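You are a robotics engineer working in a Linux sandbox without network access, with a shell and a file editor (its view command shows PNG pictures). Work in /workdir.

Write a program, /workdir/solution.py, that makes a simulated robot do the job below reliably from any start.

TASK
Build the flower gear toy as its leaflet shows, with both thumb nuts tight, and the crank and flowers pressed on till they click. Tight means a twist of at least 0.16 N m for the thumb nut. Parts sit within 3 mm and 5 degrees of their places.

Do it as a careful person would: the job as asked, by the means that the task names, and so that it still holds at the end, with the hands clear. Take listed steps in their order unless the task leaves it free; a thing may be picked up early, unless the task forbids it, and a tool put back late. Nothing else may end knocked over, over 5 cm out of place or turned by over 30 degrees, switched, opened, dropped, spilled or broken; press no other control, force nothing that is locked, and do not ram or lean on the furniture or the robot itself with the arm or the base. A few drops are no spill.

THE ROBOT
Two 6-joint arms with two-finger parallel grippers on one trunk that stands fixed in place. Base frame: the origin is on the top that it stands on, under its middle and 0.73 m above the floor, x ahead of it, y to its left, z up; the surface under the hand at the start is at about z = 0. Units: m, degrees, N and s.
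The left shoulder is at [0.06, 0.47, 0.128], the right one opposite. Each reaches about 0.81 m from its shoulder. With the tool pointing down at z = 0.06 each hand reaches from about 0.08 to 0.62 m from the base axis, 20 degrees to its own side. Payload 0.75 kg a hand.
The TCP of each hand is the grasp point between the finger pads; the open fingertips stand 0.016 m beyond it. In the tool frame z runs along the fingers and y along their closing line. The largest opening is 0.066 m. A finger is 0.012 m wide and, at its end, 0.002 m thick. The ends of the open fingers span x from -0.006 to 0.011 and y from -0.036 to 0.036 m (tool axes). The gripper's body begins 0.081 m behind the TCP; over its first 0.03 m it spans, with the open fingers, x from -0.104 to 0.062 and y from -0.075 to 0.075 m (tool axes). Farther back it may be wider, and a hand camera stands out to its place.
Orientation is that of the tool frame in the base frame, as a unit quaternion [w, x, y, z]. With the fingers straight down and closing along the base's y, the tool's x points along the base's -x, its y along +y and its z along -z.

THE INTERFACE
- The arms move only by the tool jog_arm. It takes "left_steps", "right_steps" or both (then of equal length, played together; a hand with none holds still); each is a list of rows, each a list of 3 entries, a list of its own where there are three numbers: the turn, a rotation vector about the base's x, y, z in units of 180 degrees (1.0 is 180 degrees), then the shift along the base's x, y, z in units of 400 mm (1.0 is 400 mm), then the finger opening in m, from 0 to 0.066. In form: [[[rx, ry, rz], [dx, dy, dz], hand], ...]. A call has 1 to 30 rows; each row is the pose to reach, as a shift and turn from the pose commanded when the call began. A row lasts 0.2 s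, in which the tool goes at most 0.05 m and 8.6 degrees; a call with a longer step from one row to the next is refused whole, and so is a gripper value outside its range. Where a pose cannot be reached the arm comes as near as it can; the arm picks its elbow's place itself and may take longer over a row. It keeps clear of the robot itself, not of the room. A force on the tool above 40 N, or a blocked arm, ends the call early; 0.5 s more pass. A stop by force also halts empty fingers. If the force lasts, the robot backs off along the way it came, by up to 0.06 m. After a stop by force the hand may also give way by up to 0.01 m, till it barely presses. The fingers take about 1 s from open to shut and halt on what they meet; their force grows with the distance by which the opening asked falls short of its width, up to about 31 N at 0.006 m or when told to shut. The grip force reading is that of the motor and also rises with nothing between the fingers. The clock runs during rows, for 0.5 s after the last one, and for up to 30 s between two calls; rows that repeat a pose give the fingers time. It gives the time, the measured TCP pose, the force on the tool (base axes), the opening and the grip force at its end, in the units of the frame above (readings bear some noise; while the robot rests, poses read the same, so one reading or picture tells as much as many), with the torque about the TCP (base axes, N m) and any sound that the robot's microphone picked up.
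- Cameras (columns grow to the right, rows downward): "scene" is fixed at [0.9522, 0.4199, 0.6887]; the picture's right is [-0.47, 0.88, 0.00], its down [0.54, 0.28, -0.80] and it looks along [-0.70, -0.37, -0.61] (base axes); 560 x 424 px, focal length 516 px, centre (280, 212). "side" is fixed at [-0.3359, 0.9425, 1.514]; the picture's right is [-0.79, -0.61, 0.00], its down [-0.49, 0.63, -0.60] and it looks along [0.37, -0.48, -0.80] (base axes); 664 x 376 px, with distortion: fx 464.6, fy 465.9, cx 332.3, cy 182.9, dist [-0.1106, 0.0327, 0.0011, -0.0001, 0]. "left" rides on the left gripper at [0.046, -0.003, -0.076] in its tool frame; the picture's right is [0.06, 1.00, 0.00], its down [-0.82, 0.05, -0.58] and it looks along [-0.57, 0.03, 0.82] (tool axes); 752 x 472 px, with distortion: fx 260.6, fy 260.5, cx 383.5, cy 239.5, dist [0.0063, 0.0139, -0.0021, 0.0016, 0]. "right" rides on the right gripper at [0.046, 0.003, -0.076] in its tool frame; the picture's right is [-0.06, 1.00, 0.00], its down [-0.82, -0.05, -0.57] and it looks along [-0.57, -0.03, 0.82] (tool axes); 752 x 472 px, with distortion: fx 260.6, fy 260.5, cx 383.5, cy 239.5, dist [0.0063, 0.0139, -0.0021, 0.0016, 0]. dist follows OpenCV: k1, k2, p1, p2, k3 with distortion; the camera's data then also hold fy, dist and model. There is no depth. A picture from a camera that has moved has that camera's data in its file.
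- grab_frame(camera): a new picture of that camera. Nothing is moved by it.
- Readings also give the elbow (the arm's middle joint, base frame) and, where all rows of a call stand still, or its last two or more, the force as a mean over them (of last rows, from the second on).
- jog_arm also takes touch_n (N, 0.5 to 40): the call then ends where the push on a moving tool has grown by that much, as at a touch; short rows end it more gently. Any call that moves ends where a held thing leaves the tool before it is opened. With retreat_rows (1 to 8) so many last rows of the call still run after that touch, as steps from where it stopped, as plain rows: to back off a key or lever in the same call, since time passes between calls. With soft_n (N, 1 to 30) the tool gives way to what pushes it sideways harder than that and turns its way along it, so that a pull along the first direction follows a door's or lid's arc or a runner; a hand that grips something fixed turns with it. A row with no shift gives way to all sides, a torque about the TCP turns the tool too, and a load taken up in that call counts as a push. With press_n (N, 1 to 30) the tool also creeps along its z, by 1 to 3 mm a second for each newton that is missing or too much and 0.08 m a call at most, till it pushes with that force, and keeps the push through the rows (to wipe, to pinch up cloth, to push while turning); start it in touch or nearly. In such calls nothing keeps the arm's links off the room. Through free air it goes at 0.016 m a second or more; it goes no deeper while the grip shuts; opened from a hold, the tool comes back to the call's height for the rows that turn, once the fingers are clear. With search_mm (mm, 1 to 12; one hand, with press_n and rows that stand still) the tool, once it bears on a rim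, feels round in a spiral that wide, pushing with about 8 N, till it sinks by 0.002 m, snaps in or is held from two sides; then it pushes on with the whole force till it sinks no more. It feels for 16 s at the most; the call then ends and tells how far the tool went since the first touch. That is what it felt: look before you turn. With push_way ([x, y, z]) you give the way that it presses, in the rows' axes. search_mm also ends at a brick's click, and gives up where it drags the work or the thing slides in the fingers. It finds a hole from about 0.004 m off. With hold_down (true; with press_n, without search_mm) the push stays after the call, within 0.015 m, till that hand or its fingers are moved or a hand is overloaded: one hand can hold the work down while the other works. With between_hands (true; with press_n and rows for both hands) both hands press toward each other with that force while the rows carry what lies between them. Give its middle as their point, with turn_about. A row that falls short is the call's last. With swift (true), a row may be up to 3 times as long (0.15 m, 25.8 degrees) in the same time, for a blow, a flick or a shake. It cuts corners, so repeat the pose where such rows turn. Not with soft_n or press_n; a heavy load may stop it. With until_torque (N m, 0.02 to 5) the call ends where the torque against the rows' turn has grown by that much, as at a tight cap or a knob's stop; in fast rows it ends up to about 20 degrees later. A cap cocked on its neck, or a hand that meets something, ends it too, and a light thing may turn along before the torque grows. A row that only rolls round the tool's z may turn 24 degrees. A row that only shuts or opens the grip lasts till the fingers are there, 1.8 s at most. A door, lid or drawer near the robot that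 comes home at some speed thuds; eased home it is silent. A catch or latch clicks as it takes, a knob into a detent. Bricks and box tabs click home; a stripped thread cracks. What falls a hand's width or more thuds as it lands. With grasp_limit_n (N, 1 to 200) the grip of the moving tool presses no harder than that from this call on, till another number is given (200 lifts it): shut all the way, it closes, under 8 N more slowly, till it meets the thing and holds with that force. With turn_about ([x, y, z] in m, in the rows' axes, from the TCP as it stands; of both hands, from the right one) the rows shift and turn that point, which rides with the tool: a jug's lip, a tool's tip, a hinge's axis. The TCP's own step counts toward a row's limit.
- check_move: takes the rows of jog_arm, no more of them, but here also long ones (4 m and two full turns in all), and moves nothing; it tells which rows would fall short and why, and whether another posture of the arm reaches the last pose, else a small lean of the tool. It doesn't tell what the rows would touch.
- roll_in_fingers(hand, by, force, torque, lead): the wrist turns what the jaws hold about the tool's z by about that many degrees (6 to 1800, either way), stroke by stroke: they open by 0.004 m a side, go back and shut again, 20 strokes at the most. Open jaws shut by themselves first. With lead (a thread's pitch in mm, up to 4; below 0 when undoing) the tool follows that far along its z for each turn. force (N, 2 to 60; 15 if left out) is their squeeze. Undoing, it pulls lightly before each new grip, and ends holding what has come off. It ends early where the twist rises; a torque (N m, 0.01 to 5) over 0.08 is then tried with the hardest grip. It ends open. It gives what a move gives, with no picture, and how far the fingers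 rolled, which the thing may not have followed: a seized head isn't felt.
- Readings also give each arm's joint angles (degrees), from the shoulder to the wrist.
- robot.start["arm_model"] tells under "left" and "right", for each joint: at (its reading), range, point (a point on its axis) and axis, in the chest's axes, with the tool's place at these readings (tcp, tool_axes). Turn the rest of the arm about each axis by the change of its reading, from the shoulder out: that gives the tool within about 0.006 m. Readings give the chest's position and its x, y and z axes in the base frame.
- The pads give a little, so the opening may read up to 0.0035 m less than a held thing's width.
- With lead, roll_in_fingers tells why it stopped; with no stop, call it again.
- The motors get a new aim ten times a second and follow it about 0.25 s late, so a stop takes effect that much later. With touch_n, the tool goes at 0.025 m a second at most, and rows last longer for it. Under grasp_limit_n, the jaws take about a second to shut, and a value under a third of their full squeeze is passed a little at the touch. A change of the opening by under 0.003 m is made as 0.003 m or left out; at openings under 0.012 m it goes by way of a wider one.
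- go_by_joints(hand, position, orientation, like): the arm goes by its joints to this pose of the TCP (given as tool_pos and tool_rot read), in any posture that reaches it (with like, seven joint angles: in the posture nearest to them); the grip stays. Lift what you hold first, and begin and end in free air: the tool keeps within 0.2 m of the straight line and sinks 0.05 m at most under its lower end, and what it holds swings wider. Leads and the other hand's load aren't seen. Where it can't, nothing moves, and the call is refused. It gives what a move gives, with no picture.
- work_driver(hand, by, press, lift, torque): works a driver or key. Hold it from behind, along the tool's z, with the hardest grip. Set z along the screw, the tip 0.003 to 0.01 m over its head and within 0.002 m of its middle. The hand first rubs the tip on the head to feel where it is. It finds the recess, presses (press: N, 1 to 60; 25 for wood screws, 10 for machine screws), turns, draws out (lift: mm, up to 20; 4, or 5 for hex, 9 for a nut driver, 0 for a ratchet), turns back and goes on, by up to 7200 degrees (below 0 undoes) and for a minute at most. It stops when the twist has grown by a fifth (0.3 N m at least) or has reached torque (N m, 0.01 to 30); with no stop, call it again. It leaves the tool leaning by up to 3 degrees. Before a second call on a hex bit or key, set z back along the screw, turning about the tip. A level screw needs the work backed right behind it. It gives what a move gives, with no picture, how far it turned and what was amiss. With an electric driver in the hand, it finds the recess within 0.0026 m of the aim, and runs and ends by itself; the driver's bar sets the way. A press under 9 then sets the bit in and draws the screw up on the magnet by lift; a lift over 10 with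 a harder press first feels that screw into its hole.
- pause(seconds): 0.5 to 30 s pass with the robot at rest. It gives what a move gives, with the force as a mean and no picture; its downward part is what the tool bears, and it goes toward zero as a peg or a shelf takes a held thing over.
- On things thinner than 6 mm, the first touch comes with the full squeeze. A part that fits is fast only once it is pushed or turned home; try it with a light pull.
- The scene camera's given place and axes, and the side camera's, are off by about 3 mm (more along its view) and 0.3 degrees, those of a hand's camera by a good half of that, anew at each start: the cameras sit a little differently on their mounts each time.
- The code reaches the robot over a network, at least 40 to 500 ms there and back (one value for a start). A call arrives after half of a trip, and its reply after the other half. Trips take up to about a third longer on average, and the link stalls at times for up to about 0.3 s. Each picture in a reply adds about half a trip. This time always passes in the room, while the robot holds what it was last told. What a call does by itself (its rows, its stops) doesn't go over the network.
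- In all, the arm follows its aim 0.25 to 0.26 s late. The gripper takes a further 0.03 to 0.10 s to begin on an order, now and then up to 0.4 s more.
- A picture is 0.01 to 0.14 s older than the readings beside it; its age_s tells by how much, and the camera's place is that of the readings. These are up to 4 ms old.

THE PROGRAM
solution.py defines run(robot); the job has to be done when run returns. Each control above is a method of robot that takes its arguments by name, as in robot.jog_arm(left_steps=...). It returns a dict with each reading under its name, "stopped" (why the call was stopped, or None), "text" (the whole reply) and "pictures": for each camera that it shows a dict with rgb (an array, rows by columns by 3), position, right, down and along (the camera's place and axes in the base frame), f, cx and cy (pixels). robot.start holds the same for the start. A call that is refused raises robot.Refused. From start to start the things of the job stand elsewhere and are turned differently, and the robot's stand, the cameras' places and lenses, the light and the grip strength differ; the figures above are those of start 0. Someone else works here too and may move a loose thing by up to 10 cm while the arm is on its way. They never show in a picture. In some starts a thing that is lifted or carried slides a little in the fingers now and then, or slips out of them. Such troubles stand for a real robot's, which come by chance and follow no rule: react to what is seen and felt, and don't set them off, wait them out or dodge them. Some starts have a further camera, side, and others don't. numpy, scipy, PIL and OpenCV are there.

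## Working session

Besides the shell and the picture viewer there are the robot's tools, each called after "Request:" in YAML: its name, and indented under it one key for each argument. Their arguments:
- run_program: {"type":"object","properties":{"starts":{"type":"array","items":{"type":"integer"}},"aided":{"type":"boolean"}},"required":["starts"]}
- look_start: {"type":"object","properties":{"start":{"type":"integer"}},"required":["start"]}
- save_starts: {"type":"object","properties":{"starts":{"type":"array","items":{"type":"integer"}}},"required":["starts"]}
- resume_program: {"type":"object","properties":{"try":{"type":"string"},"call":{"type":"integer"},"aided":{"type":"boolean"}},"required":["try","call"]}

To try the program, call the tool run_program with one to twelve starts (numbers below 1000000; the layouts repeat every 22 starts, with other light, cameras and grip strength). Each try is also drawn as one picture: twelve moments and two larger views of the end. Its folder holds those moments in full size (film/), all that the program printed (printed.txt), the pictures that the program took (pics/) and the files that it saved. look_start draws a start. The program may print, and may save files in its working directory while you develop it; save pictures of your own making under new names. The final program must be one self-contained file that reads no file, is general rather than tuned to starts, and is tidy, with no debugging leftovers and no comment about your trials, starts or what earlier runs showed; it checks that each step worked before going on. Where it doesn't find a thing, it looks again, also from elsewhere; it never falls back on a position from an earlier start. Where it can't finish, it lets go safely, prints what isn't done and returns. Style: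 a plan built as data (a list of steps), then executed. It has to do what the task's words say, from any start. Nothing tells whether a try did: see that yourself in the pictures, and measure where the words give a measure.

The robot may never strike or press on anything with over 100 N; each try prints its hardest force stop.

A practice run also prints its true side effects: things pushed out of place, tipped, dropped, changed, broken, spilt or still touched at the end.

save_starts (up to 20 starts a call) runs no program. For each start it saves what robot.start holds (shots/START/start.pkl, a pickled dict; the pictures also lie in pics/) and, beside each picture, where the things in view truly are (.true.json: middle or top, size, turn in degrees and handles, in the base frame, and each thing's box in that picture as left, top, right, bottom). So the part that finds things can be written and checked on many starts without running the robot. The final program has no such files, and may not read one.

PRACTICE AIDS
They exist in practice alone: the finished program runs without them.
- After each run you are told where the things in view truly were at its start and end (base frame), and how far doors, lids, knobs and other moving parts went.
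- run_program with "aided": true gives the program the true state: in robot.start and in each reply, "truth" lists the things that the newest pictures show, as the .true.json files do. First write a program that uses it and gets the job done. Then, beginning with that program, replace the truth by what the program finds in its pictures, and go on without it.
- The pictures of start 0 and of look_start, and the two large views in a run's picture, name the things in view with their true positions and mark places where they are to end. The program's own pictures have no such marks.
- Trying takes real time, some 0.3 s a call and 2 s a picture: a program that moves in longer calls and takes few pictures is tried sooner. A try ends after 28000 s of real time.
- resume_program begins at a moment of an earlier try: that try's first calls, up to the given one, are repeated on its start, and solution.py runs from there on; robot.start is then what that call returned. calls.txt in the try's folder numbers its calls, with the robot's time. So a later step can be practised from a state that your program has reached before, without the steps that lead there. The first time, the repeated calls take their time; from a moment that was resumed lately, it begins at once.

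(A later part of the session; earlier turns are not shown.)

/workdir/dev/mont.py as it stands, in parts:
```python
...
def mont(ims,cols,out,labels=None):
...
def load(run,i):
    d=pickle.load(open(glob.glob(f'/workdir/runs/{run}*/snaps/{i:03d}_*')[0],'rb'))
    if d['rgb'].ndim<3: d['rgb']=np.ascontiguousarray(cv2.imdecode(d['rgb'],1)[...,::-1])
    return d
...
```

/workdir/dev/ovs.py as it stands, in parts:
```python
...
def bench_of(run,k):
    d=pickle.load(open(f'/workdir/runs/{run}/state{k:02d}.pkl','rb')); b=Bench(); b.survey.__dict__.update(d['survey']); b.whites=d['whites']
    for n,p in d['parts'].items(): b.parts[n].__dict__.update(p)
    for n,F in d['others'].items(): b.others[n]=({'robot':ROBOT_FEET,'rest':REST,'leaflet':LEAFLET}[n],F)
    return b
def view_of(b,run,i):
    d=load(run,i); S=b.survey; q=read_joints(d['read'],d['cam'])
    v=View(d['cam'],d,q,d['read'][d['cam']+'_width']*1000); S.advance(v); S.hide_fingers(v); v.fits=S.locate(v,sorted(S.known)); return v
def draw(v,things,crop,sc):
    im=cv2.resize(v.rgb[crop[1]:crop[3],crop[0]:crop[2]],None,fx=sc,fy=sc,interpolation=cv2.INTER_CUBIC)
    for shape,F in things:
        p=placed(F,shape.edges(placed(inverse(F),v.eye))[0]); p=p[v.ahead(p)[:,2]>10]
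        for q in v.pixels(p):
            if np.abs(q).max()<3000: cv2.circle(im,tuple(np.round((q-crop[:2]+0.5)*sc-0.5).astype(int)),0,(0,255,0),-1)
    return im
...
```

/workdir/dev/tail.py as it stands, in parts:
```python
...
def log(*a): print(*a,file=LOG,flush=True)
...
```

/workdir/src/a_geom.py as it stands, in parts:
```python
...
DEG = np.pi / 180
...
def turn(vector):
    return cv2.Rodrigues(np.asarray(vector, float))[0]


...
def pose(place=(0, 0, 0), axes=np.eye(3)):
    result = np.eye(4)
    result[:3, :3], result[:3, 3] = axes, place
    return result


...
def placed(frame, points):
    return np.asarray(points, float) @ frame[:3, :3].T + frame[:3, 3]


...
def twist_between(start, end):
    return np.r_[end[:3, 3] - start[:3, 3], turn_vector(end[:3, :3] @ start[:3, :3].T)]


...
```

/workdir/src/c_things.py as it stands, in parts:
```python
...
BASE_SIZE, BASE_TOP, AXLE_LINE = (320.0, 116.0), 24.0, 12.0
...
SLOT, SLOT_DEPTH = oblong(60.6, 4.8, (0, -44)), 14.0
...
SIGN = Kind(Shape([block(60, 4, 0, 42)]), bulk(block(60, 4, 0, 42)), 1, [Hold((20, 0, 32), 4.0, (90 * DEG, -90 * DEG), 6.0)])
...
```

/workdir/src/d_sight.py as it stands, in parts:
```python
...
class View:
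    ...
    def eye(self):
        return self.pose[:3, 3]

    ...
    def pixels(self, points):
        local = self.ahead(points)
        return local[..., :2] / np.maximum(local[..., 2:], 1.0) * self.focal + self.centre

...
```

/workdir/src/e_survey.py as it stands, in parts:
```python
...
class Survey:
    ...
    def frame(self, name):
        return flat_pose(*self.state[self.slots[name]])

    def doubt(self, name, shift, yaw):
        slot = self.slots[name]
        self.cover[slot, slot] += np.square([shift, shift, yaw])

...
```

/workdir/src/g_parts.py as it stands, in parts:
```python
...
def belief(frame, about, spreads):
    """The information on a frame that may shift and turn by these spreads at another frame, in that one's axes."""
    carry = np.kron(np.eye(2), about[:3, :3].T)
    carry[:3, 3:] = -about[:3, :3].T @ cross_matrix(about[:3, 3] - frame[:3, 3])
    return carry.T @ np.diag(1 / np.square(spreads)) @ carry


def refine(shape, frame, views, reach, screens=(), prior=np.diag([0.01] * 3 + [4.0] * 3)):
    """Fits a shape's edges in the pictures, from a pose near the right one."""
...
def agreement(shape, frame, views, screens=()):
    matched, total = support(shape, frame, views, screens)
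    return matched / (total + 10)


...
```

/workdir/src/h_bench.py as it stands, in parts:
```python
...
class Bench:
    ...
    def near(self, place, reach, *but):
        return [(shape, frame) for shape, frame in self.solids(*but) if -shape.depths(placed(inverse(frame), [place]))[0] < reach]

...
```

```bash
cd /workdir; cat dev/t_sign2.py dev/ovs.py dev/mont.py dev/t_plan.py
```

```text
from ovs import *
import re
ims=[]
for run in sys.argv[1:]:
    txt=open(f'/workdir/runs/{run}/log.txt').read(); blk=txt[txt.index('STEP 19'):]; blk=blk[:blk.index('inspected')]
    b=bench_of(run,19)
    for i in re.findall(r'look (\d+)',blk)[-3:]:
        b.survey.doubt('base',3,0.02); v=view_of(b,run,int(i)); F=b.survey.frame('base')@pose((*SLOT.mean(0), BASE_TOP - SLOT_DEPTH)); p=v.pixels(placed(F,(0,0,28))).astype(int)
        crop=(max(p[0]-90,0),max(p[1]-60,0),p[0]+90,p[1]+60)
        t=[t for t in load(run,int(i))['truth'] if 'sign' in t['name']]; print(run,i,t and (t[0]['centre'],t[0]['size'],t[0]['tilt']),placed(F,(0,0,21)))
        ims.append(draw(v,[(SIGN.shape,F)],crop,3.4))
mont(ims,3,'/workdir/tmp/a.png')
"""python3 ovs.py RUN STATE snap[,snap] [crop] [scale]: overlays known parts and fixtures"""
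import sys,pickle; sys.path.insert(0,'/workdir/src')
from k_job import *
from mont import load,mont
np.set_printoptions(precision=2,suppress=True,linewidth=200)
def bench_of(run,k):
    d=pickle.load(open(f'/workdir/runs/{run}/state{k:02d}.pkl','rb')); b=Bench(); b.survey.__dict__.update(d['survey']); b.whites=d['whites']
    for n,p in d['parts'].items(): b.parts[n].__dict__.update(p)
    for n,F in d['others'].items(): b.others[n]=({'robot':ROBOT_FEET,'rest':REST,'leaflet':LEAFLET}[n],F)
    return b
def view_of(b,run,i):
    d=load(run,i); S=b.survey; q=read_joints(d['read'],d['cam'])
    v=View(d['cam'],d,q,d['read'][d['cam']+'_width']*1000); S.advance(v); S.hide_fingers(v); v.fits=S.locate(v,sorted(S.known)); return v
def draw(v,things,crop,sc):
    im=cv2.resize(v.rgb[crop[1]:crop[3],crop[0]:crop[2]],None,fx=sc,fy=sc,interpolation=cv2.INTER_CUBIC)
    for shape,F in things:
        p=placed(F,shape.edges(placed(inverse(F),v.eye))[0]); p=p[v.ahead(p)[:,2]>10]
        for q in v.pixels(p):
            if np.abs(q).max()<3000: cv2.circle(im,tuple(np.round((q-crop[:2]+0.5)*sc-0.5).astype(int)),0,(0,255,0),-1)
    return im
if __name__=='__main__':
    run=sys.argv[1]; b=bench_of(run,int(sys.argv[2])); crop=eval(sys.argv[4]) if len(sys.argv)>4 else (0,0,752,472); sc=float(sys.argv[5]) if len(sys.argv)>5 else 1.5
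    ims=[]
    for i in eval('['+sys.argv[3]+']'):
        v=view_of(b,run,i); print(i,v.fits); ims.append(draw(v,[(p.kind.shape,p.frame) for p in b.seen_parts()],crop,sc))
    mont(ims,2 if len(ims)>1 else 1,'/workdir/tmp/a.png')
import sys,glob,pickle,cv2,numpy as np
def mont(ims,cols,out,labels=None):
    ims=[np.ascontiguousarray(i) for i in ims]
    h=max(i.shape[0] for i in ims); w=max(i.shape[1] for i in ims)
    rows=(len(ims)+cols-1)//cols
    M=np.zeros((rows*h,cols*w,3),np.uint8)
    for k,i in enumerate(ims):
        i=i.copy()
        if labels: cv2.putText(i,str(labels[k]),(3,14),0,0.5,(255,0,255),1)
        M[k//cols*h:k//cols*h+i.shape[0],k%cols*w:k%cols*w+i.shape[1]]=i
    cv2.imwrite(out,M[...,::-1])
def load(run,i):
    d=pickle.load(open(glob.glob(f'/workdir/runs/{run}*/snaps/{i:03d}_*')[0],'rb'))
    if d['rgb'].ndim<3: d['rgb']=np.ascontiguousarray(cv2.imdecode(d['rgb'],1)[...,::-1])
    return d
if __name__=='__main__':
    run=sys.argv[1]; idx=eval(sys.argv[2]); cols=int(sys.argv[3]); crop=eval(sys.argv[4]) if len(sys.argv)>4 else (0,0,752,472); sc=float(sys.argv[5]) if len(sys.argv)>5 else 1
    ims=[load(run,i)['rgb'][crop[1]:crop[3],crop[0]:crop[2]] for i in idx]
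    if sc!=1: ims=[cv2.resize(i,None,fx=sc,fy=sc,interpolation=cv2.INTER_CUBIC if sc>1 else cv2.INTER_AREA) for i in ims]
    mont(ims,cols,'/workdir/tmp/a.png',list(idx))
from ovs import *
import i_plan,k_job,h_bench
i_plan.log=print
def describe(T): return 'tilt%d yaw%d'%(angle_between(T[:3,2],-Z)/DEG,np.arctan2(-T[0,1],T[1,1])/DEG)
b=bench_of('027_start2',20); part=b.parts['crank']
goals=b.survey.frame('base')@pose((HOLES['green'],AXLE_LINE,HUB_TOP))@spins(24)
def plan():
    leg=Planner(b,part,goals,SIDE,4.0).first_leg()
    print(leg.hand,leg.grip.hold.width,leg.start[:3,3],describe(leg.start@leg.grip.tool),leg.end[:3,3],describe(leg.end@leg.grip.tool),leg.opening)
    print('   J',backward(leg.hand,leg.start@leg.grip.tool)/DEG,backward(leg.hand,leg.end@leg.grip.tool)/DEG)
    return leg
leg=plan(); part.leave(leg.end); print(leg.end); F=leg.end; leg=plan()
for tw in ([0.9,-1,1.6,3,1,1],[0,0,0,3,0,0],[0,0,-1,0,0,0],[0,0,0,0,0,1]):
    part.leave(nudged(F,np.array(tw)*[1,1,1,DEG,DEG,DEG])); plan()
for g in grips_of(CRANK): 
    if abs(abs(g.tool[0,1])-1)<0.01: print(g.hold.width,g.tool[:3,1],g.tool[:3,2])
```

```bash
cd /workdir/dev; cat > t_sign3.py <<'EOF'
from ovs import *
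import re,glob
ims=[]
def wedged(s):
    th=np.arcsin(14/60)
    c=np.array([30.,0,0])*s
    return pose(c-X*s*14*np.tan(th),turn(Y*s*th))@pose(-c)
H={'seat':np.eye(4),'w+':wedged(1),'w-':wedged(-1),'up5':pose(5*Z),'up10':pose(10*Z),'up14':pose(14*Z)}
for r in sorted(glob.glob('/workdir/runs/03[134]_*')):
    run=r.split('/')[-1]
    txt=open(f'{r}/log.txt').read()
    if 'STEP 19' not in txt: continue
    blk=txt[txt.index('STEP 19'):]
    if 'inspected' not in blk: continue
    blk=blk[:blk.index('inspected')]
    b=bench_of(run,19); vs=[]
    idx=re.findall(r'look (\d+)',blk)
    for i in idx[-6:]:
        b.survey.doubt('base',1,0.005); vs.append(view_of(b,run,int(i)))
    vs=vs[-2:]
    F=b.survey.frame('base')@pose((*SLOT.mean(0), BASE_TOP - SLOT_DEPTH))
    part=b.parts['sign']; screens=b.near(placed(F,(0,0,21)),50,part)
    t=[t for t in load(run,int(idx[-1]))['truth'] if 'sign' in t['name']]
    out=[]
    for n,G in H.items():
        G=F@G
        R=refine(SIGN.shape,G,vs,3,screens,belief(G,G,np.r_[0.3,0.3,0.3,2*DEG,0.5*DEG,0.5*DEG]))
        out.append('%s %.2f/%.2f'%(n,agreement(SIGN.shape,G,vs,screens),agreement(SIGN.shape,R,vs,screens)))
    R=refine(SIGN.shape,F,vs,5,screens)
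    print(run,t[0]['centre'][2],t[0]['tilt'],' '.join(out),twist_between(F,R)*[1,1,1,57,57,57],[round(np.degrees(np.arctan2(v.pose[1,2],v.pose[0,2]))) for v in vs])
    if run[-2:] in('60','64','58'):
      for v in vs:
        p=v.pixels(placed(F,(0,0,28))).astype(int); crop=(max(p[0]-100,0),max(p[1]-60,0),p[0]+100,p[1]+60)
        ims.append(draw(v,[(SIGN.shape,F)],crop,4))
mont(ims,2,'/workdir/tmp/a.png')
EOF
python3 t_sign3.py
```

```text
033_start51 0.031 0 seat 0.54/0.69 w+ 0.14/0.18 w- 0.14/0.16 up5 0.24/0.40 up10 0.24/0.29 up14 0.29/0.34 [ 0.24 -0.32  0.22 -0.21  0.11 -0.17] [31, -29]
033_start52 0.031 0 seat 0.51/0.81 w+ 0.17/0.18 w- 0.15/0.20 up5 0.18/0.43 up10 0.18/0.29 up14 0.21/0.43 [-0.8  -1.05 -0.76 -1.28  2.2  -0.79] [23, -37]
033_start53 0.031 0 seat 0.58/0.76 w+ 0.13/0.17 w- 0.13/0.18 up5 0.15/0.40 up10 0.16/0.25 up14 0.16/0.36 [-0.73 -0.44 -1.22 -1.54  2.29 -0.79] [28, -33]
033_start54 0.031 0 seat 0.08/0.68 w+ 0.09/0.15 w- 0.10/0.14 up5 0.21/0.34 up10 0.10/0.22 up14 0.18/0.27 [-0.44 -1.67 -1.18 -1.56  0.25 -0.73] [24, -36]
033_start56 0.031 0 seat 0.41/0.69 w+ 0.16/0.18 w- 0.12/0.19 up5 0.10/0.41 up10 0.10/0.30 up14 0.14/0.37 [ 0.23 -1.49 -0.57 -0.39  0.54 -0.02] [27, -33]
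034_start46 0.031 0 seat 0.45/0.82 w+ 0.16/0.18 w- 0.13/0.15 up5 0.21/0.43 up10 0.20/0.31 up14 0.27/0.34 [-0.08 -0.79 -0.6  -0.57  1.21 -0.31] [25, -35]
034_start57 0.031 0 seat 0.49/0.59 w+ 0.11/0.13 w- 0.12/0.14 up5 0.24/0.38 up10 0.22/0.29 up14 0.28/0.33 [-0.61 -0.38 -0.78 -1.25  1.41 -0.75] [25, -35]
034_start58 0.038 14 seat 0.19/0.19 w+ 0.14/0.15 w- 0.10/0.46 up5 0.19/0.20 up10 0.20/0.21 up14 0.18/0.34 [-0.47 -3.22  1.99 -6.62 -0.06 -1.79] [30, -30]
034_start60 0.031 0 seat 0.62/0.71 w+ 0.09/0.16 w- 0.11/0.14 up5 0.20/0.42 up10 0.19/0.26 up14 0.17/0.41 [-0.94 -0.24 -1.75 -1.49  2.54 -0.95] [28, -32]
034_start64 0.031 0 seat 0.03/0.50 w+ 0.13/0.17 w- 0.10/0.11 up5 0.20/0.22 up10 0.08/0.10 up14 0.18/0.21 [ 2.62  0.39 -4.95  5.13 -0.69  3.52] [33, -28]
034_start65 0.031 0 seat 0.47/0.67 w+ 0.10/0.12 w- 0.11/0.15 up5 0.24/0.39 up10 0.21/0.31 up14 0.17/0.41 [-0.21 -0.57 -1.65 -1.07  1.2  -0.4 ] [30, -31]
034_start77 0.031 0 seat 0.61/0.71 w+ 0.14/0.15 w- 0.14/0.18 up5 0.26/0.36 up10 0.26/0.27 up14 0.24/0.32 [-1.29 -0.57  0.37 -0.63  1.91 -0.16] [29, -31]
```

View /workdir/tmp/a.png

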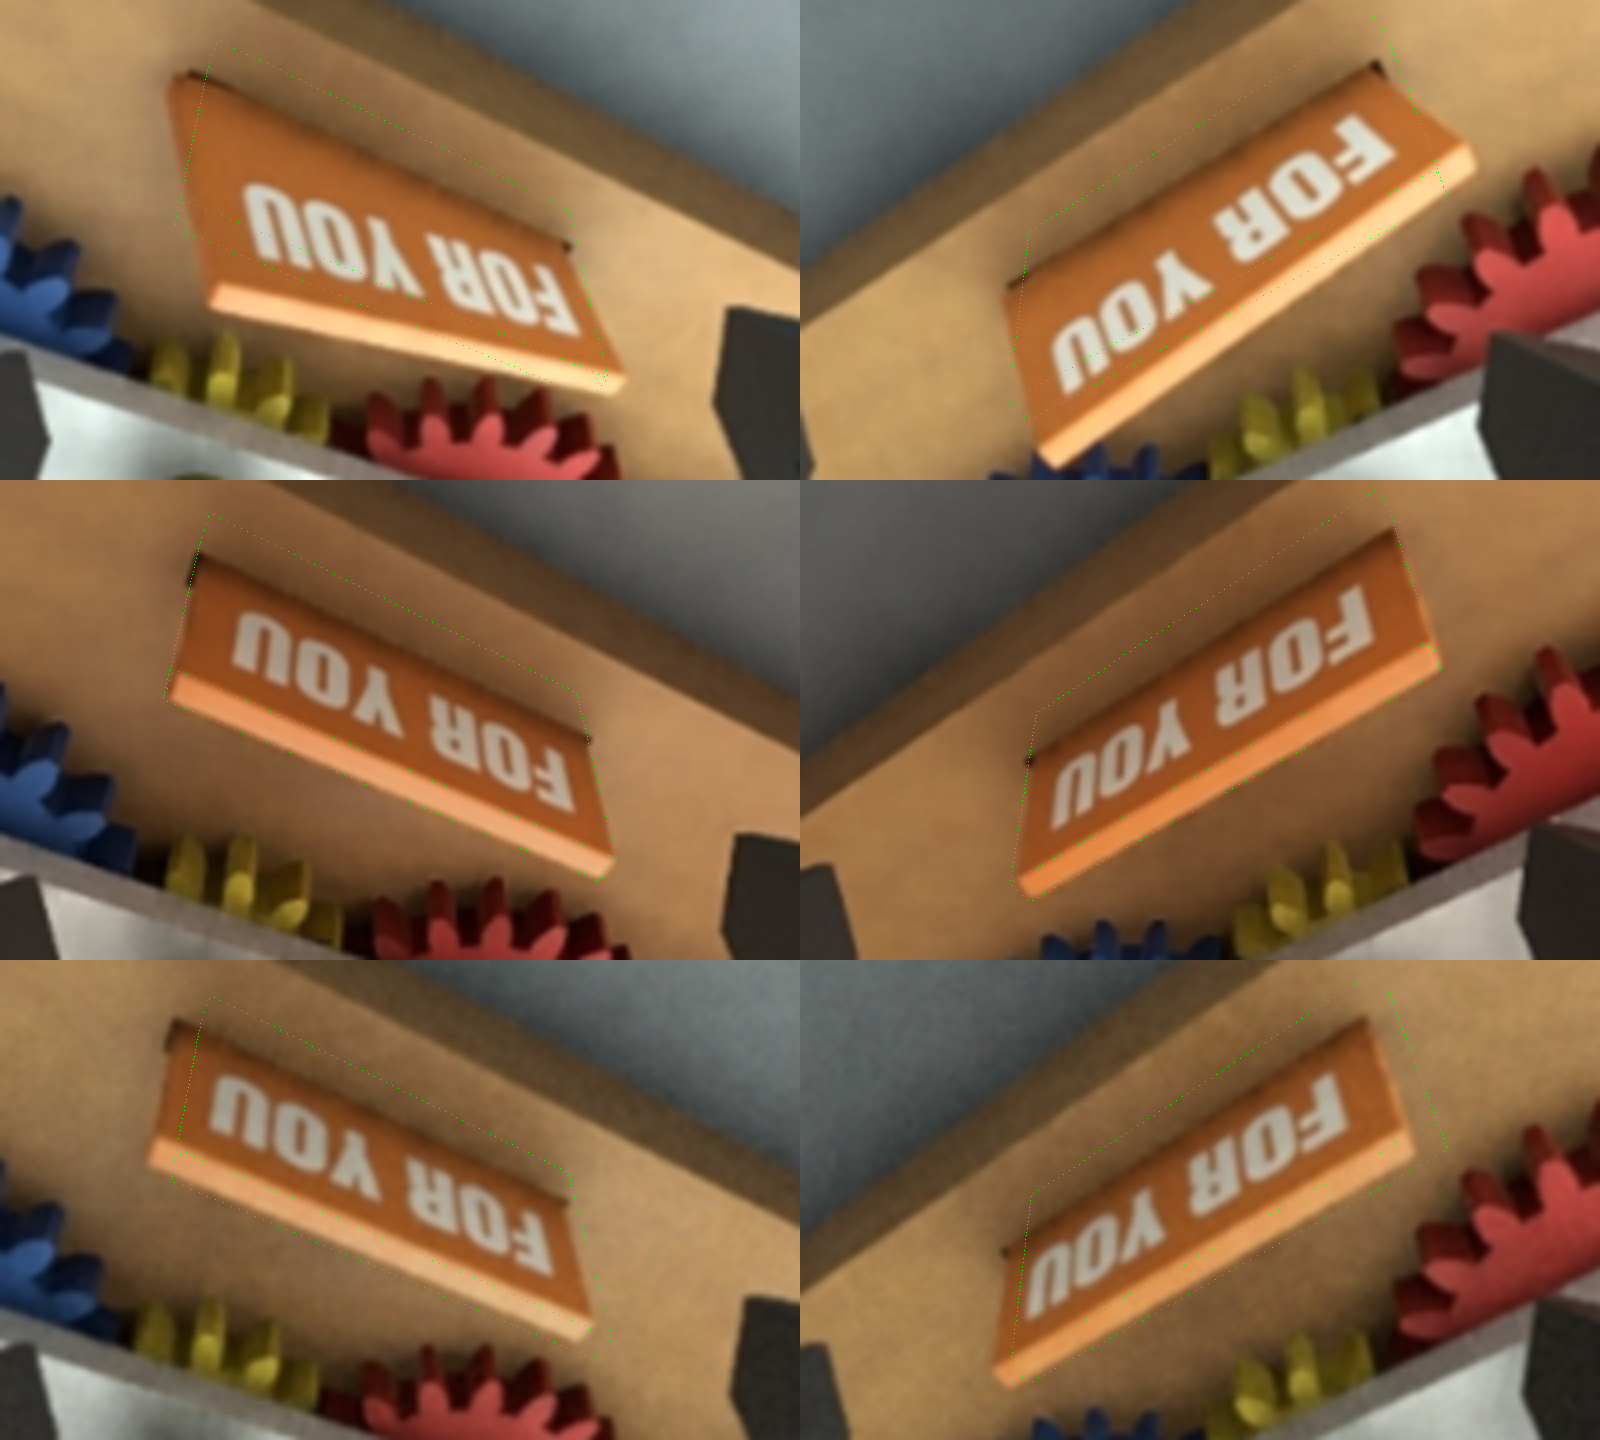

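```bash
cd /workdir/dev; python3 - <<'EOF'
from mont import load
d=load('034_start58',200)
for t in d['truth']:
    if t['name'] in('sign',) or 'base' in t['name'] or 'sign' in t['name']: print(t)
import glob
n=len(glob.glob('/workdir/runs/034_start58/snaps/*')); print(n)
for i in range(n-22,n):
    d=load('034_start58',i)
    print(i,[ (t['name'],t['centre'],t['yaw'],t['tilt']) for t in d['truth'] if 'sign' in t['name'] or t['name'].startswith('base')], d['read'][d['cam']+'_tool_pos'])
EOF
cat ed.py; cat exp5.py | head -40
```

```text
def sub(p,pairs):
    p='/workdir/src/'+p; s=open(p).read()
    for a,b in pairs:
        if isinstance(a,tuple):
            i=s.index(a[0]); j=s.index(a[1],i+1) if a[1] else len(s); s=s[:i]+b+s[j:]
        else:
            assert s.count(a)==1,(p,a,s.count(a)); s=s.replace(a,b)
    open(p,'w').write(s)
def flower_exp(self,colour):
    part=self.parts[colour+' flower']; seat=Seat(pose((HOLES[colour],AXLE_LINE,HUB_TOP)),SPIGOT_TOP-HUB_TOP,24)
    hand,leg,seat=self.bring(part,seat); side=hand.hand
    def off(): return self.off_seat(part,seat)
    def say(t): log('   ',t,self.robot.calls,show(off()),hand.reply[side+'_force'],hand.width)
    hand.travel(self.over_seat(hand,seat,seat.entry+22)); self.study_held(hand)
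    guess=Guess()
    for k in range(10):
        bias=guess.best() if k else np.array([4.,0,0])
        hand.slide(self.over_seat(hand,seat,seat.entry+12,bias),step=3.0); self.study_held(hand,HELD/2)
        hand.dip(self.over_seat(hand,seat,seat.entry-3,bias),5.0); say('peck %s'%bias)
        self.survey.doubt('base',0.5,0.2*DEG)
        if k==0: ref=off()[2]
        elif off()[2]<ref-1.3: break
        guess.missed(off()[:3])
    for f in (12,16,20,24,28,32,36):
        hand.bear(part.frame[:3,3],0*Z,f,np.zeros((3,2))); say('bear %d'%f)
        if 'click' in hand.reply['text']: break
    self.study_held(hand); say('looked')
    self.leave_seated(hand,seat,leg.opening[1])
Crew.flower_exp=flower_exp
PLAN+=[('flower_exp','blue'),('flower_exp','red')]Traceback (most recent call last):
  File "<stdin>", line 2, in <module>
  File "/workdir/dev/mont.py", line 13, in load
    d=pickle.load(open(glob.glob(f'/workdir/runs/{run}*/snaps/{i:03d}_*')[0],'rb'))
                       ~~~~~~~~~~~~~~~~~~~~~~~~~~~~~~~~~~~~~~~~~~~~~~~~~~^^^
IndexError: list index out of range
```

```bash
cd /workdir/dev; python3 - <<'EOF'
from mont import load
import glob
for run in ('034_start58','034_start64','034_start60'):
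  n=len(glob.glob(f'/workdir/runs/{run}/snaps/*')); print(n)
  import re
  txt=open(f'/workdir/runs/{run}/log.txt').read(); blk=txt[txt.index('STEP 19'):]
  for i in map(int,re.findall(r'look (\d+)',blk)[:14]):
    d=load(run,i)
    print(i,[ (t['name'][:5],t['centre'],t.get('yaw'),t.get('tilt')) for t in d['truth'] if 'sign' in t['name'] or t['name'].startswith('base')], d['read'][d['cam']+'_tool_pos'])
print([t for t in d['truth'] if 'sign' in t['name']])
EOF
```

```text
189
165 [('gift ', [0.238, -0.408, 0.026], -89.0, 0)] [0.235, -0.4227, 0.0772]
166 [('gift ', [0.221, -0.018, 0.072], -87.0, 9)] [0.2225, -0.0427, 0.0885]
167 [('gift ', [0.223, -0.02, 0.06], -87.0, 9)] [0.2245, -0.0439, 0.0765]
168 [('gift ', [0.223, -0.021, 0.061], -87.0, 7)] [0.2241, -0.0447, 0.0771]
169 [('gift ', [0.224, -0.021, 0.061], -87.0, 5)] [0.2251, -0.0445, 0.0781]
170 [('gift ', [0.224, -0.021, 0.062], -87.0, 5)] [0.2252, -0.0447, 0.0785]
171 [('gift ', [0.225, -0.022, 0.06], -87.0, 4)] [0.2259, -0.0451, 0.0774]
172 [('gift ', [0.225, -0.024, 0.038], -87.0, 14)] [0.2228, -0.0435, 0.0896]
173 [('gift ', [0.225, -0.024, 0.038], -87.0, 14)] [0.2136, -0.0395, 0.0993]
174 [('gift ', [0.225, -0.024, 0.038], -87.0, 14)] [0.2105, -0.0303, 0.0981]
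175 [('gift ', [0.225, -0.024, 0.038], -87.0, 14)] [0.2868, -0.0599, 0.1919]
176 [('gift ', [0.225, -0.024, 0.038], -87.0, 14)] [0.3554, -0.1514, 0.1872]
177 [('gift ', [0.225, -0.024, 0.038], -87.0, 14)] [0.2752, -0.2, 0.1907]
178 [('gift ', [0.225, -0.024, 0.038], -87.0, 14)] [0.1647, -0.1319, 0.1894]
201
167 [('gift ', [0.235, -0.4, 0.026], -90.0, 0)] [0.2343, -0.4169, 0.0766]
168 [('gift ', [0.228, -0.004, 0.072], -85.0, 9)] [0.2284, -0.023, 0.0893]
169 [('gift ', [0.229, -0.004, 0.062], -85.0, 9)] [0.229, -0.0229, 0.0796]
170 [('gift ', [0.308, -0.061, 0.173], -180.0, 4)] [0.2891, -0.059, 0.1938]
171 [('gift ', [0.229, -0.006, 0.07], -85.0, 5)] [0.2289, -0.0239, 0.0887]
172 [('gift ', [0.229, -0.006, 0.062], -85.0, 5)] [0.229, -0.0242, 0.0803]
173 [('gift ', [0.228, -0.011, 0.031], -85.0, 0)] [0.2273, -0.0278, 0.0841]
174 [('gift ', [0.228, -0.011, 0.031], -85.0, 0)] [0.2184, -0.0151, 0.1024]
175 [('gift ', [0.228, -0.011, 0.031], -85.0, 0)] [0.215, -0.0043, 0.1001]
176 [('gift ', [0.228, -0.011, 0.031], -85.0, 0)] [0.2874, -0.0588, 0.1931]
177 [('gift ', [0.228, -0.011, 0.031], -85.0, 0)] [0.3577, -0.147, 0.1925]
178 [('gift ', [0.228, -0.011, 0.031], -85.0, 0)] [0.2788, -0.1994, 0.1911]
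179 [('gift ', [0.228, -0.011, 0.031], -85.0, 0)] [0.1667, -0.1288, 0.1912]
180 [('gift ', [0.228, -0.011, 0.031], -85.0, 0)] [0.1701, -0.329, 0.1895]
192
155 [('gift ', [0.235, -0.4, 0.026], -90.0, 0)] [0.2349, -0.4199, 0.0765]
156 [('gift ', [0.221, -0.01, 0.071], -90.0, 9)] [0.2206, -0.0303, 0.0844]
157 [('gift ', [0.221, -0.005, 0.065], -90.0, 10)] [0.2207, -0.0253, 0.0776]
158 [('gift ', [0.22, -0.009, 0.063], -90.0, 9)] [0.2197, -0.0291, 0.0759]
159 [('gift ', [0.218, -0.009, 0.063], -90.0, 9)] [0.2183, -0.0291, 0.0761]
160 [('gift ', [0.219, -0.007, 0.062], -90.0, 8)] [0.2186, -0.0279, 0.0759]
161 [('gift ', [0.218, -0.015, 0.031], -90.0, 0)] [0.2199, -0.0342, 0.0778]
162 [('gift ', [0.218, -0.015, 0.031], -90.0, 0)] [0.2118, -0.0208, 0.0989]
163 [('gift ', [0.218, -0.015, 0.031], -90.0, 0)] [0.2082, -0.0116, 0.0982]
164 [('gift ', [0.218, -0.015, 0.031], -90.0, 0)] [0.29, -0.0596, 0.1913]
165 [('gift ', [0.218, -0.015, 0.031], -90.0, 0)] [0.3584, -0.1488, 0.19]
166 [('gift ', [0.218, -0.015, 0.031], -90.0, 0)] [0.2813, -0.1987, 0.191]
167 [('gift ', [0.218, -0.015, 0.031], -90.0, 0)] [0.1687, -0.1284, 0.1875]
168 [('gift ', [0.218, -0.015, 0.031], -90.0, 0)] [0.1728, -0.3307, 0.1915]
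[{'name': 'gift sign', 'centre': [0.218, -0.015, 0.031], 'size': [0.06, 0.004, 0.042], 'yaw': -90.0, 'tilt': 0, 'foot_top_z': [0.01, 0.052]}]
```

```bash
cd /workdir; grep -h "" /dev/null; for r in runs/02[5-9]_* runs/03*; do grep -H "TROUBLE\|slip\|left the" $r/log.txt 2>/dev/null | sed 's/runs\///; s/\/log.txt//' | cut -c1-210 | awk '!s[$2 $3 $4 $7 $8 $9 $10 $11]++' | head -8; done
```

```text
029_start2:TROUBLE fit_cap ('crank', 'green') call 559 the crank did not click
030_start2:TROUBLE fit_cap ('crank', 'green') call 560 the crank did not click
031_start44:TROUBLE start_nut ('right',) call 271 the right nut did not stay on its stud
031_start44:TROUBLE start_nut ('right',) call 308 the right nut was not found
031_start45:TROUBLE fit_gear ('yellow',) call 182 the yellow gear is not where it was
031_start45:TROUBLE fit_cap ('crank', 'green') call 534 the crank does not go into its place
031_start47:   >> 146 jog_arm stopped in row 6 (left hand): the held thing left the tool; the commanded pose is now the measured one
031_start47:TROUBLE fit_gear ('red',) call 147 the left arm was stopped: stopped in row 6 (left hand): the held thing left the tool; the commanded pose is now the measured one
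031_start47:TROUBLE fit_gear ('pink',) call 230 there is no free way to a place
031_start47:TROUBLE start_nut ('left',) call 387 the left nut did not stay on its stud
031_start47:TROUBLE fit_sign () call 682 the sign does not go into its place
031_start48:TROUBLE fit_gear ('green',) call 178 the green gear is not where it was
031_start48:TROUBLE start_nut ('right',) call 320 the right nut was not found
031_start49:TROUBLE fit_gear ('blue',) call 158 the blue gear is not where it was
031_start50:TROUBLE fit_sign () call 646 the sign does not go into its place
032_start47:TROUBLE fit_sign () call 70 there is no free way to a place 
033_start51:TROUBLE fit_gear ('blue',) call 158 the blue gear is not where it was 
033_start51:TROUBLE fit_cap ('crank', 'green') call 565 the base is not where it was 
033_start52:TROUBLE fit_gear ('pink',) call 218 there is no free way to a place 
033_start52:TROUBLE fit_gear ('pink',) call 304 the pink gear does not go into its place 
033_start54:TROUBLE fit_cap ('red flower', 'red') call 516 the red flower is not where it was 
033_start55:TROUBLE fit_sign () call 545 the sign cannot be grasped 
033_start56:TROUBLE fit_cap ('crank', 'green') call 651 the base is not where it was 
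033_start66:TROUBLE fit_gear ('blue',) call 227 the blue gear is not to be seen in its place 
033_start66:TROUBLE fit_gear ('blue',) call 356 the blue gear is not right in its place 
033_start70:TROUBLE fit_nut ('left',) call 320 the left nut is not where it was 
033_start70:TROUBLE fit_nut ('left',) call 339 the left nut cannot be grasped 
034_start46:TROUBLE fit_gear ('pink',) call 254 the pink gear does not go into its place 
034_start46:TROUBLE fit_nut ('left',) call 431 the left nut did not stay on its stud 
034_start57:TROUBLE fit_gear ('red',) call 137 the red gear is not where it was 
034_start57:   >> 351 jog_arm stopped in row 7 (left hand): the held thing left the tool; the commanded pose is now the measured one
034_start57:TROUBLE fit_nut ('left',) call 352 the left arm was stopped: stopped in row 7 (left hand): the held thing left the tool; the commanded pose is now the measured one 
034_start57:TROUBLE fit_cap ('yellow flower', 'yellow') call 515 the yellow flower is not where it was 
034_start58:   >> 457 jog_arm stopped in row 5 (left hand): the held thing left the tool; the commanded pose is now the measured one
034_start58:TROUBLE fit_nut ('left',) call 458 the left arm was stopped: stopped in row 5 (left hand): the held thing left the tool; the commanded pose is now the measured one 
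034_start58:TROUBLE fit_sign () call 713 the sign is not right in its place 
034_start59:TROUBLE fit_cap ('crank', 'green') call 596 the crank cannot be grasped 
034_start60:TROUBLE fit_sign () call 624 the sign is not right in its place 
034_start60:TROUBLE fit_sign () call 656 the sign went beside its place 
034_start61:TROUBLE fit_gear ('yellow',) call 190 the yellow gear is not where it was 
034_start61:TROUBLE fit_cap ('crank', 'green') call 584 the crank cannot be grasped 
034_start62:TROUBLE survey_table () call 71 there is no free way to a place 
034_start62:TROUBLE withdraw there is no free way to a place Traceback (most recent call last):
034_start63:   >> 141 jog_arm stopped in row 5 (left hand): the held thing left the tool; the commanded pose is now the measured one
034_start63:TROUBLE fit_gear ('red',) call 142 the left arm was stopped: stopped in row 5 (left hand): the held thing left the tool; the commanded pose is now the measured one 
034_start63:TROUBLE fit_nut ('right',) call 339 the right nut did not stay on its stud 
034_start63:TROUBLE fit_nut ('right',) call 390 the right nut was not found 
034_start64:TROUBLE fit_gear ('yellow',) call 197 the yellow gear is not where it was 
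034_start64:TROUBLE fit_sign () call 657 the sign went beside its place 
034_start64:TROUBLE fit_sign () call 678 the sign is not right in its place 
034_start65:TROUBLE fit_gear ('yellow',) call 240 the yellow gear is not where it was 
034_start77:TROUBLE fit_gear ('blue',) call 175 the blue gear is not where it was 
034_start92:   >> 231 jog_arm stopped in row 7 (right hand): the held thing left the tool; the commanded pose is now the measured one
034_start92:TROUBLE fit_strip () call 232 the right arm was stopped: stopped in row 7 (right hand): the held thing left the tool; the commanded pose is now the measured one 
034_start92:TROUBLE fit_strip () call 285 the strip was not found 
```

```bash
cd /workdir; cat dev/slides.py; ls runs/034_start92; cat runs/034_start92/printed.txt | tail -20
```

```text
import sys,glob,re,numpy as np
for d in sorted(sum([glob.glob('/workdir/runs/%s*'%p) for p in sys.argv[1:]],[])):
    step='';n=0
    for l in open(d+'/log.txt'):
        if l.startswith('STEP'): step=' '.join(l.split()[1:5])[:34]
        if 'grasp' in l: n=0
        m=re.match(r'\s+held ([\d.]+) \[(.*)\]',l)
        if m:
            v=np.array(m.group(2).split(),float); n+=1
            if np.abs(v[:3]).max()>(2.5 if n==1 else 1.5) or np.abs(v[3:]).max()>(5 if n==1 else 3.5) or float(m.group(1))<0.3: print(d[-11:],step,n,m.group(1),v)
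        if '>>' in l and not re.search('click|snap|twist|torque',l): print(d[-11:],step,l.strip()[:200])
calls.txt
film
film.png
log.pkl
log.txt
pics
printed.txt
snaps
solution.py
state00.pkl
state01.pkl
state02.pkl
state03.pkl
state04.pkl
state05.pkl
state06.pkl
state07.pkl
state08.pkl
state09.pkl
state10.pkl
state11.pkl
state20.pkl
state99.pkl
fit strip: the right arm was stopped: stopped in row 7 (right hand): the held thing left the tool; the commanded pose is now the measured one
fit strip: the strip was not found
fit strip: the strip was not found
fit strip: the strip was not found
fit strip: the strip was not found
fit strip: the strip was not found
fit strip: the strip was not found
GAVE UP at 11 fit_strip []
```

```bash
cd /workdir; for r in 031_start47 034_start57 034_start58 034_start63 034_start92; do echo == $r; grep -B7 -A14 "left the tool" $r/log.txt runs/$r/log.txt 2>/dev/null | grep -v look | sed 's/runs.*log.txt.//' | cut -c1-170 | head -22; done; python3 dev/slides.py 033 034 | grep -v '>>' | cut -c1-130 | head -70
```

```text
== 031_start47
  seated 0.38 [-0.22  0.81 -0.75  1.2  -0.71 -0.11]
STEP 6 fit_gear ['red'] call 140 t 239.5 real 243 cpu 24
  plan 5.0 1 legs, checks 2
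 leg left hold 14.0 from [424.83 408.39  16.04] tilt19 yaw-3 to [305.23  81.72  24.  ] tilt9 yaw-26 (27.0, 22.0)
  before 0.62 [ 1.11  0.13  1.39 -0.41 -1.53  0.06]
  grasp [ 0.77 -0.91 -0.88  0.01  0.35  0.16] width 13.0 14.0
   >> 146 jog_arm stopped in row 6 (left hand): the held thing left the tool; the commanded pose is now the measured one
TROUBLE fit_gear ('red',) call 147 the left arm was stopped: stopped in row 6 (left hand): the held thing left the tool; the commanded pose is now the measured one
spot [426. 406.  30.] 0.60 red gear (array([441.47, 407.18,  28.38]), 21)
  plan 4.6 1 legs, checks 2
 leg left hold 14.0 from [435.45 407.35  12.48] tilt20 yaw1 to [305.09  81.75  24.  ] tilt0 yaw-17 (27.0, 22.0)
  before 0.62 [ 1.21  0.34  1.16 -0.74  0.03  0.18]
  grasp [ 0.58 -0.46 -0.13  0.07  0.21 -0.08] width 13.0 14.0
== 034_start57
  lies 0.63 [-2.18  3.12  2.45  3.05 -0.88  0.67]
  plan 7.2 1 legs, checks 4
 leg left hold 27.0 from [166.95   0.37  -0.44] tilt2 yaw-104 to [308.35 102.75  44.4 ] tilt0 yaw-5 (40.0, 35.0)
  before 0.79 [-0.56 -1.67  1.32 -2.42  1.93  0.72]
  grasp [-1.04 -2.2   0.85  0.23 -0.09  0.5 ] width 25.1 27.0
   >> 351 jog_arm stopped in row 7 (left hand): the held thing left the tool; the commanded pose is now the measured one
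TROUBLE fit_nut ('left',) call 352 the left arm was stopped: stopped in row 7 (left hand): the held thing left the tool; the commanded pose is now the measured one 
spot [162.  10.  30.] 0.67 left nut (array([164.25,   1.09,   7.22]), 1)
  plan 4.1 1 legs, checks 2
 leg left hold 27.0 from [164.31   1.06   0.72] tilt0 yaw-65 to [308.35 102.63  44.4 ] tilt0 yaw-5 (40.0, 35.0)
== 034_start58
  lies 0.77 [-0.11 -0.48  0.28  0.67 -0.14  0.35]
  plan 7.1 1 legs, checks 2
 leg left hold 27.0 from [165.09  -1.61   0.52] tilt0 yaw-74 to [286.28 115.97  44.4 ] tilt0 yaw-29 (40.0, 35.0)
  before 0.76 [ 0.02  0.42  0.02 -0.81 -0.12 -0.32]
  grasp [-0.25  0.09  0.61  0.22  0.13  0.15] width 24.9 27.0
   >> 457 jog_arm stopped in row 5 (left hand): the held thing left the tool; the commanded pose is now the measured one
TROUBLE fit_nut ('left',) call 458 the left arm was stopped: stopped in row 5 (left hand): the held thing left the tool; the commanded pose is now the measured one 
spot [166.  70.  20.] 0.73 left nut (array([165.43,  63.  ,   7.41]), 0)
  plan 4.1 1 legs, checks 2
 leg left hold 27.0 from [165.38  62.99   0.91] tilt0 yaw-67 to [286.35 115.19  44.4 ] tilt0 yaw-29 (40.0, 35.0)
  before 0.78 [ 0.18  0.63 -0.07 -0.23 -0.77  2.52]
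  grasp [ 0.92  1.28 -1.41 -0.1   0.29 -0.02] width 26.9 27.0
== 034_start63
  seated 0.61 [ 0.1  -0.14 -0.66 -0.04 -0.02 -0.04]
STEP 6 fit_gear ['red'] call 134 t 239.5 real 306 cpu 19
  plan 5.0 1 legs, checks 2
 leg left hold 14.0 from [419.54 393.68  15.49] tilt18 yaw-1 to [297.43  18.99  24.  ] tilt9 yaw-29 (27.0, 22.0)
  before 0.76 [ 0.41  0.62  0.53 -0.14 -1.5  -0.02]
  grasp [ 0.63 -0.13 -0.64  0.06 -0.03  0.12] width 12.9 14.0
   >> 141 jog_arm stopped in row 5 (left hand): the held thing left the tool; the commanded pose is now the measured one
TROUBLE fit_gear ('red',) call 142 the left arm was stopped: stopped in row 5 (left hand): the held thing left the tool; the commanded pose is now the measured one 
spot [426. 374.  30.] 0.66 red gear (array([450.01, 383.61,  17.59]), 0)
  plan 4.1 1 legs, checks 2
 leg left hold 14.0 from [450.08 383.66   0.59] tilt0 yaw-16 to [297.56  19.08  24.  ] tilt0 yaw-20 (27.0, 22.0)
  before 0.67 [ 0.12  0.18  0.63 -0.37 -0.06  0.19]
  grasp [ 0.55 -0.31  0.25 -0.1   0.13  0.24] width 12.9 14.0
== 034_start92
  seated 0.67 [-0.09 -0.03  0.51 -0.48  0.28 -0.82]
STEP 11 fit_strip [] call 225 t 386.0 real 534 cpu 26
  plan 5.9 1 legs, checks 2
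 leg right hold 30.0 from [403.27 -44.84  14.  ] tilt0 yaw89 to [292.35 -27.62  37.  ] tilt0 yaw90 (43.0, 38.0)
  before 0.91 [ 0.01  0.02 -0.05  0.05 -0.08 -0.  ]
  grasp [-0.02  0.71 -1.66 -0.24  0.11 -0.02] width 29.2 30.0
   >> 231 jog_arm stopped in row 7 (right hand): the held thing left the tool; the commanded pose is now the measured one
TROUBLE fit_strip () call 232 the right arm was stopped: stopped in row 7 (right hand): the held thing left the tool; the commanded pose is now the measured one 
033_start51 18 fit_cap ['crank', 'green'] 1 0.59 [-0.6   1.5   2.77 -0.04  3.38 -2.97]
033_start53 13 fit_nut ['left'] call 5 0.72 [-0.75 -0.03 -0.78 -0.01 -3.68  0.4 ]
033_start53 14 fit_cap ['blue flower', 1 0.64 [-2.52  0.03  1.61  1.8  -0.95  1.78]
033_start53 18 fit_cap ['crank', 'green'] 3 0.72 [ 0.73 -0.12 -1.33  0.07  3.64 -0.33]
033_start54 9 fit_gear ['yellow'] call 2 0.63 [-0.15 -0.12 -0.14  0.32 -0.23 -3.53]
033_start54 14 fit_cap ['blue flower', 1 0.68 [ 0.04 -0.07  0.59 -0.32 -0.44 11.76]
033_start55 11 fit_strip [] call 1 0.89 [-1.42 -0.08 -2.91  0.41 -0.09 -0.16]
033_start56 7 fit_gear ['blue'] call 1 0.68 [ 0.47 -0.06  3.8  -0.1  -1.24 -1.51]
033_start56 17 fit_cap ['pink flower', 1 0.24 [-0.15  0.17  0.82 -0.09 -1.48 -1.12]
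033_start56 17 fit_cap ['pink flower', 1 0.74 [-0.53  0.28  0.43 -1.41 -0.4   5.91]
033_start56 17 fit_cap ['pink flower', 1 0.66 [-2.7  -0.06  0.9  -1.35 -0.31 -2.22]
033_start56 18 fit_cap ['crank', 'green'] 1 0.70 [ 0.41 -0.43 -2.69  0.99  1.71  0.  ]
034_start46 13 fit_nut ['left'] call 1 0.15 [-0.78 -0.1  -0.11 -0.28 -3.17  0.23]
034_start46 13 fit_nut ['left'] call 2 0.16 [-0.11 -0.06  0.03 -0.1  -0.65  0.3 ]
034_start46 13 fit_nut ['left'] call 1 0.73 [-2.25  0.09 -1.14 -0.31  0.88  5.19]
034_start46 18 fit_cap ['crank', 'green'] 1 0.66 [ 0.47 -0.15 -3.1  -0.51  3.73 -1.34]
034_start57 15 fit_cap ['red flower', 1 0.56 [-3.31 -0.03  2.07  1.34 -0.91  2.21]
034_start58 12 fit_nut ['right'] call 1 0.03 [ 0.13  0.11  0.06  0.02 -0.02 -0.17]
034_start59 13 fit_nut ['left'] call 1 0.11 [-1.83 -0.02  0.08  0.    0.78 -0.2 ]
034_start59 13 fit_nut ['left'] call 2 0.13 [-0.3   0.01 -0.12  0.01 -0.88 -0.01]
034_start60 13 fit_nut ['left'] call 1 0.74 [-1.91  0.06 -1.48  0.41 -0.11 -6.2 ]
034_start60 14 fit_cap ['blue flower', 1 0.62 [-1.48 -0.25  1.06  2.36 -0.36  5.1 ]
034_start61 6 fit_gear ['red'] call 1 0.77 [-0.66 -0.01  4.57  0.18  0.13 -2.82]
034_start61 13 fit_nut ['left'] call 1 0.68 [-0.82  0.   -1.89  0.4  -0.62 -5.18]
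034_start61 17 fit_cap ['pink flower', 1 0.64 [-0.19  0.15  0.86 -1.65 -2.28 -5.69]
034_start63 12 fit_nut ['right'] call 1 0.64 [ 0.11 -0.01 -0.28 -0.21  1.32  5.32]
034_start64 13 fit_nut ['left'] call 1 0.77 [-0.02 -0.1  -0.81 -0.19  0.36  6.4 ]
034_start64 13 fit_nut ['left'] call 1 0.73 [-2.1  -0.14  0.4   0.01  0.22  5.55]
034_start64 17 fit_cap ['pink flower', 1 0.65 [-1.24 -0.14 -0.18  1.69  1.74  5.71]
034_start64 17 fit_cap ['pink flower', 1 0.47 [-1.8   0.3   1.72  1.86 -0.69  5.33]
034_start65 13 fit_nut ['left'] call 1 0.79 [-1.06  0.15 -1.73  0.16 -0.01 -5.71]
034_start77 13 fit_nut ['left'] call 1 0.72 [-0.1  -0.12 -1.21  0.17  1.01  6.24]
```

```bash
cd /workdir; for r in 034_start59 034_start61; do echo == $r; sed -n '/STEP 18/,$p' runs/$r/log.txt | grep -v "look" | cut -c1-170 | head -14; grep "crank" runs/$r/log.txt | head -3; done; echo; sed -n '/STEP 12/,$p' runs/034_start63/log.txt | grep -v "  look" | cut -c1-170 | head -40; grep "nut" runs/034_start63/log.txt | head -4
```

```text
== 034_start59
STEP 18 fit_cap ['crank', 'green'] call 596 t 1137.2 real 1649 cpu 40
TROUBLE fit_cap ('crank', 'green') call 596 the crank cannot be grasped 
TROUBLE fit_cap ('crank', 'green') call 615 the crank cannot be grasped 
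TROUBLE fit_cap ('crank', 'green') call 633 the crank cannot be grasped 
TROUBLE fit_cap ('crank', 'green') call 651 the crank cannot be grasped 
TROUBLE fit_cap ('crank', 'green') call 669 the crank cannot be grasped 
TROUBLE fit_cap ('crank', 'green') call 687 the crank cannot be grasped 
TROUBLE fit_cap ('crank', 'green') call 705 the crank cannot be grasped 
GAVE UP
END call 708 real 1782 cpu 51 MB 209
spot [ 342. -586.   20.] 0.10 crank (array([ 334.99, -585.59,   17.36]), 101)
spot [ 290. -166.   30.] 0.62 crank (array([ 293.09, -159.26,   16.72]), 98)
STEP 18 fit_cap ['crank', 'green'] call 596 t 1137.2 real 1649 cpu 40
== 034_start61
STEP 18 fit_cap ['crank', 'green'] call 584 t 1072.7 real 1569 cpu 37
TROUBLE fit_cap ('crank', 'green') call 584 the crank cannot be grasped 
TROUBLE fit_cap ('crank', 'green') call 603 the crank cannot be grasped 
TROUBLE fit_cap ('crank', 'green') call 621 the crank cannot be grasped 
TROUBLE fit_cap ('crank', 'green') call 639 the crank cannot be grasped 
TROUBLE fit_cap ('crank', 'green') call 657 the crank cannot be grasped 
TROUBLE fit_cap ('crank', 'green') call 675 the crank cannot be grasped 
TROUBLE fit_cap ('crank', 'green') call 693 the crank cannot be grasped 
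GAVE UP
END call 696 real 1697 cpu 52 MB 209
spot [ 334. -218.   20.] 0.69 crank (array([ 332.4 , -209.62,   16.93]), 97)
STEP 18 fit_cap ['crank', 'green'] call 584 t 1072.7 real 1569 cpu 37
TROUBLE fit_cap ('crank', 'green') call 584 the crank cannot be grasped 

STEP 12 fit_nut ['right'] call 294 t 522.0 real 720 cpu 27
  plan 4.1 1 legs, checks 2
 leg right hold 27.0 from [ 290.74 -430.75   17.46] tilt1 yaw2 to [ 289.74 -162.88   44.4 ] tilt0 yaw27 (40.0, 35.0)
  before 0.70 [-0.68 -0.13  0.12 -0.33  0.88 -1.59]
  grasp [-2.25 -1.26  2.26  0.1   0.14 -0.03] width 25.3 27.0
  held 0.64 [ 0.11 -0.01 -0.28 -0.21  1.32  5.32]
  held 0.72 [-0.05  0.02  0.12  0.02  0.13  1.83]
  peck [-0. -0.] [ 2.87 -0.15  9.66  0.27 -0.18  0.49] [-1.7, -2.2, 18.8]
  held 0.64 [-0.43  0.01 -0.48 -0.04 -2.08  0.57]
  peck [-0. -0.] [ 1.74 -0.3  10.07  0.26 -0.47  0.08] [-2.8, -3.5, 17.7]
  held 0.69 [-0.19  0.01  0.01 -0.06 -1.56  0.14]
  peck [-0. -0.] [ 3.28 -1.57  8.93  0.15 -0.4  -0.01] [-0.7, -2.4, 18.2]
  held 0.59 [-0.74 -0.02 -0.63  0.02 -1.55 -0.03]
  peck [-0. -0.] [ 1.45 -0.46  9.69  0.09 -0.46  0.07] [-1.4, -3.4, 17.5]
  held 0.71 [-0.27  0.   -0.23  0.04 -3.41 -0.01]
  peck [-0.3 -0. ] [-0.66 -1.09  7.42 -0.23 -0.34  0.09] [-5.1, -6.3, 14.8]
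  first turn 7.424512734742784 1.5363038176911061 156.71515844019254
  nut 0.79 6.662499999999987 6.776090476832053
  stroke 156.51902458625287 None 0.04 25.3
  nut 0.80 5.868038308129769 6.073583947806824
  stroke 156.6062262038094 None -0.03 25.1
  nut 0.08 5.165228995710265 4.945391101420753
  inspected 0.19 [-2.29 -0.65  8.26 -0.33  0.67 13.89]
TROUBLE fit_nut ('right',) call 339 the right nut did not stay on its stud 
  base again {'base': True, 'flower board': True}
  base again {'base': True, 'gear board': True}
TROUBLE fit_nut ('right',) call 390 the right nut was not found 
  base again {'base': True, 'flower board': True}
spot [ 306. -214.   10.] 0.18 right nut (array([ 300.98, -193.1 ,   36.34]), 51)
  base again {'base': True, 'gear board': True}
TROUBLE fit_nut ('right',) call 448 the right nut was not found 
  base again {'base': True, 'flower board': True}
spot [ 302. -202.   30.] 0.62 right nut (array([ 294.58, -170.41,   56.01]), 0)
  plan 4.1 1 legs, checks 2
 leg right hold 27.0 from [ 294.57 -170.37   49.51] tilt0 yaw63 to [ 294.55 -170.29   44.4 ] tilt0 yaw28 (40.0, 35.0)
  before 0.70 [-0.13 -0.22  0.21  0.1   0.13 -2.92]
  grasp [-0.04 -2.3  -0.05 -0.04  0.22  0.01] width 25.1 27.0
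  base again {'base': False, 'flower board': True}
  held 0.72 [ 0.43  0.09  0.7  -0.71  3.12 -4.79]
  held 0.73 [ 0.1   0.01  0.06 -0.21  0.34 -0.93]
spot [ 294. -430.   30.] 0.69 left nut (array([ 290.8 , -430.59,   23.95]), 2)
spot [ 162. -246.   20.] 0.67 right nut (array([ 161.11, -255.95,    6.73]), 180)
STEP 12 fit_nut ['right'] call 294 t 522.0 real 720 cpu 27
  nut 0.79 6.662499999999987 6.776090476832053
```

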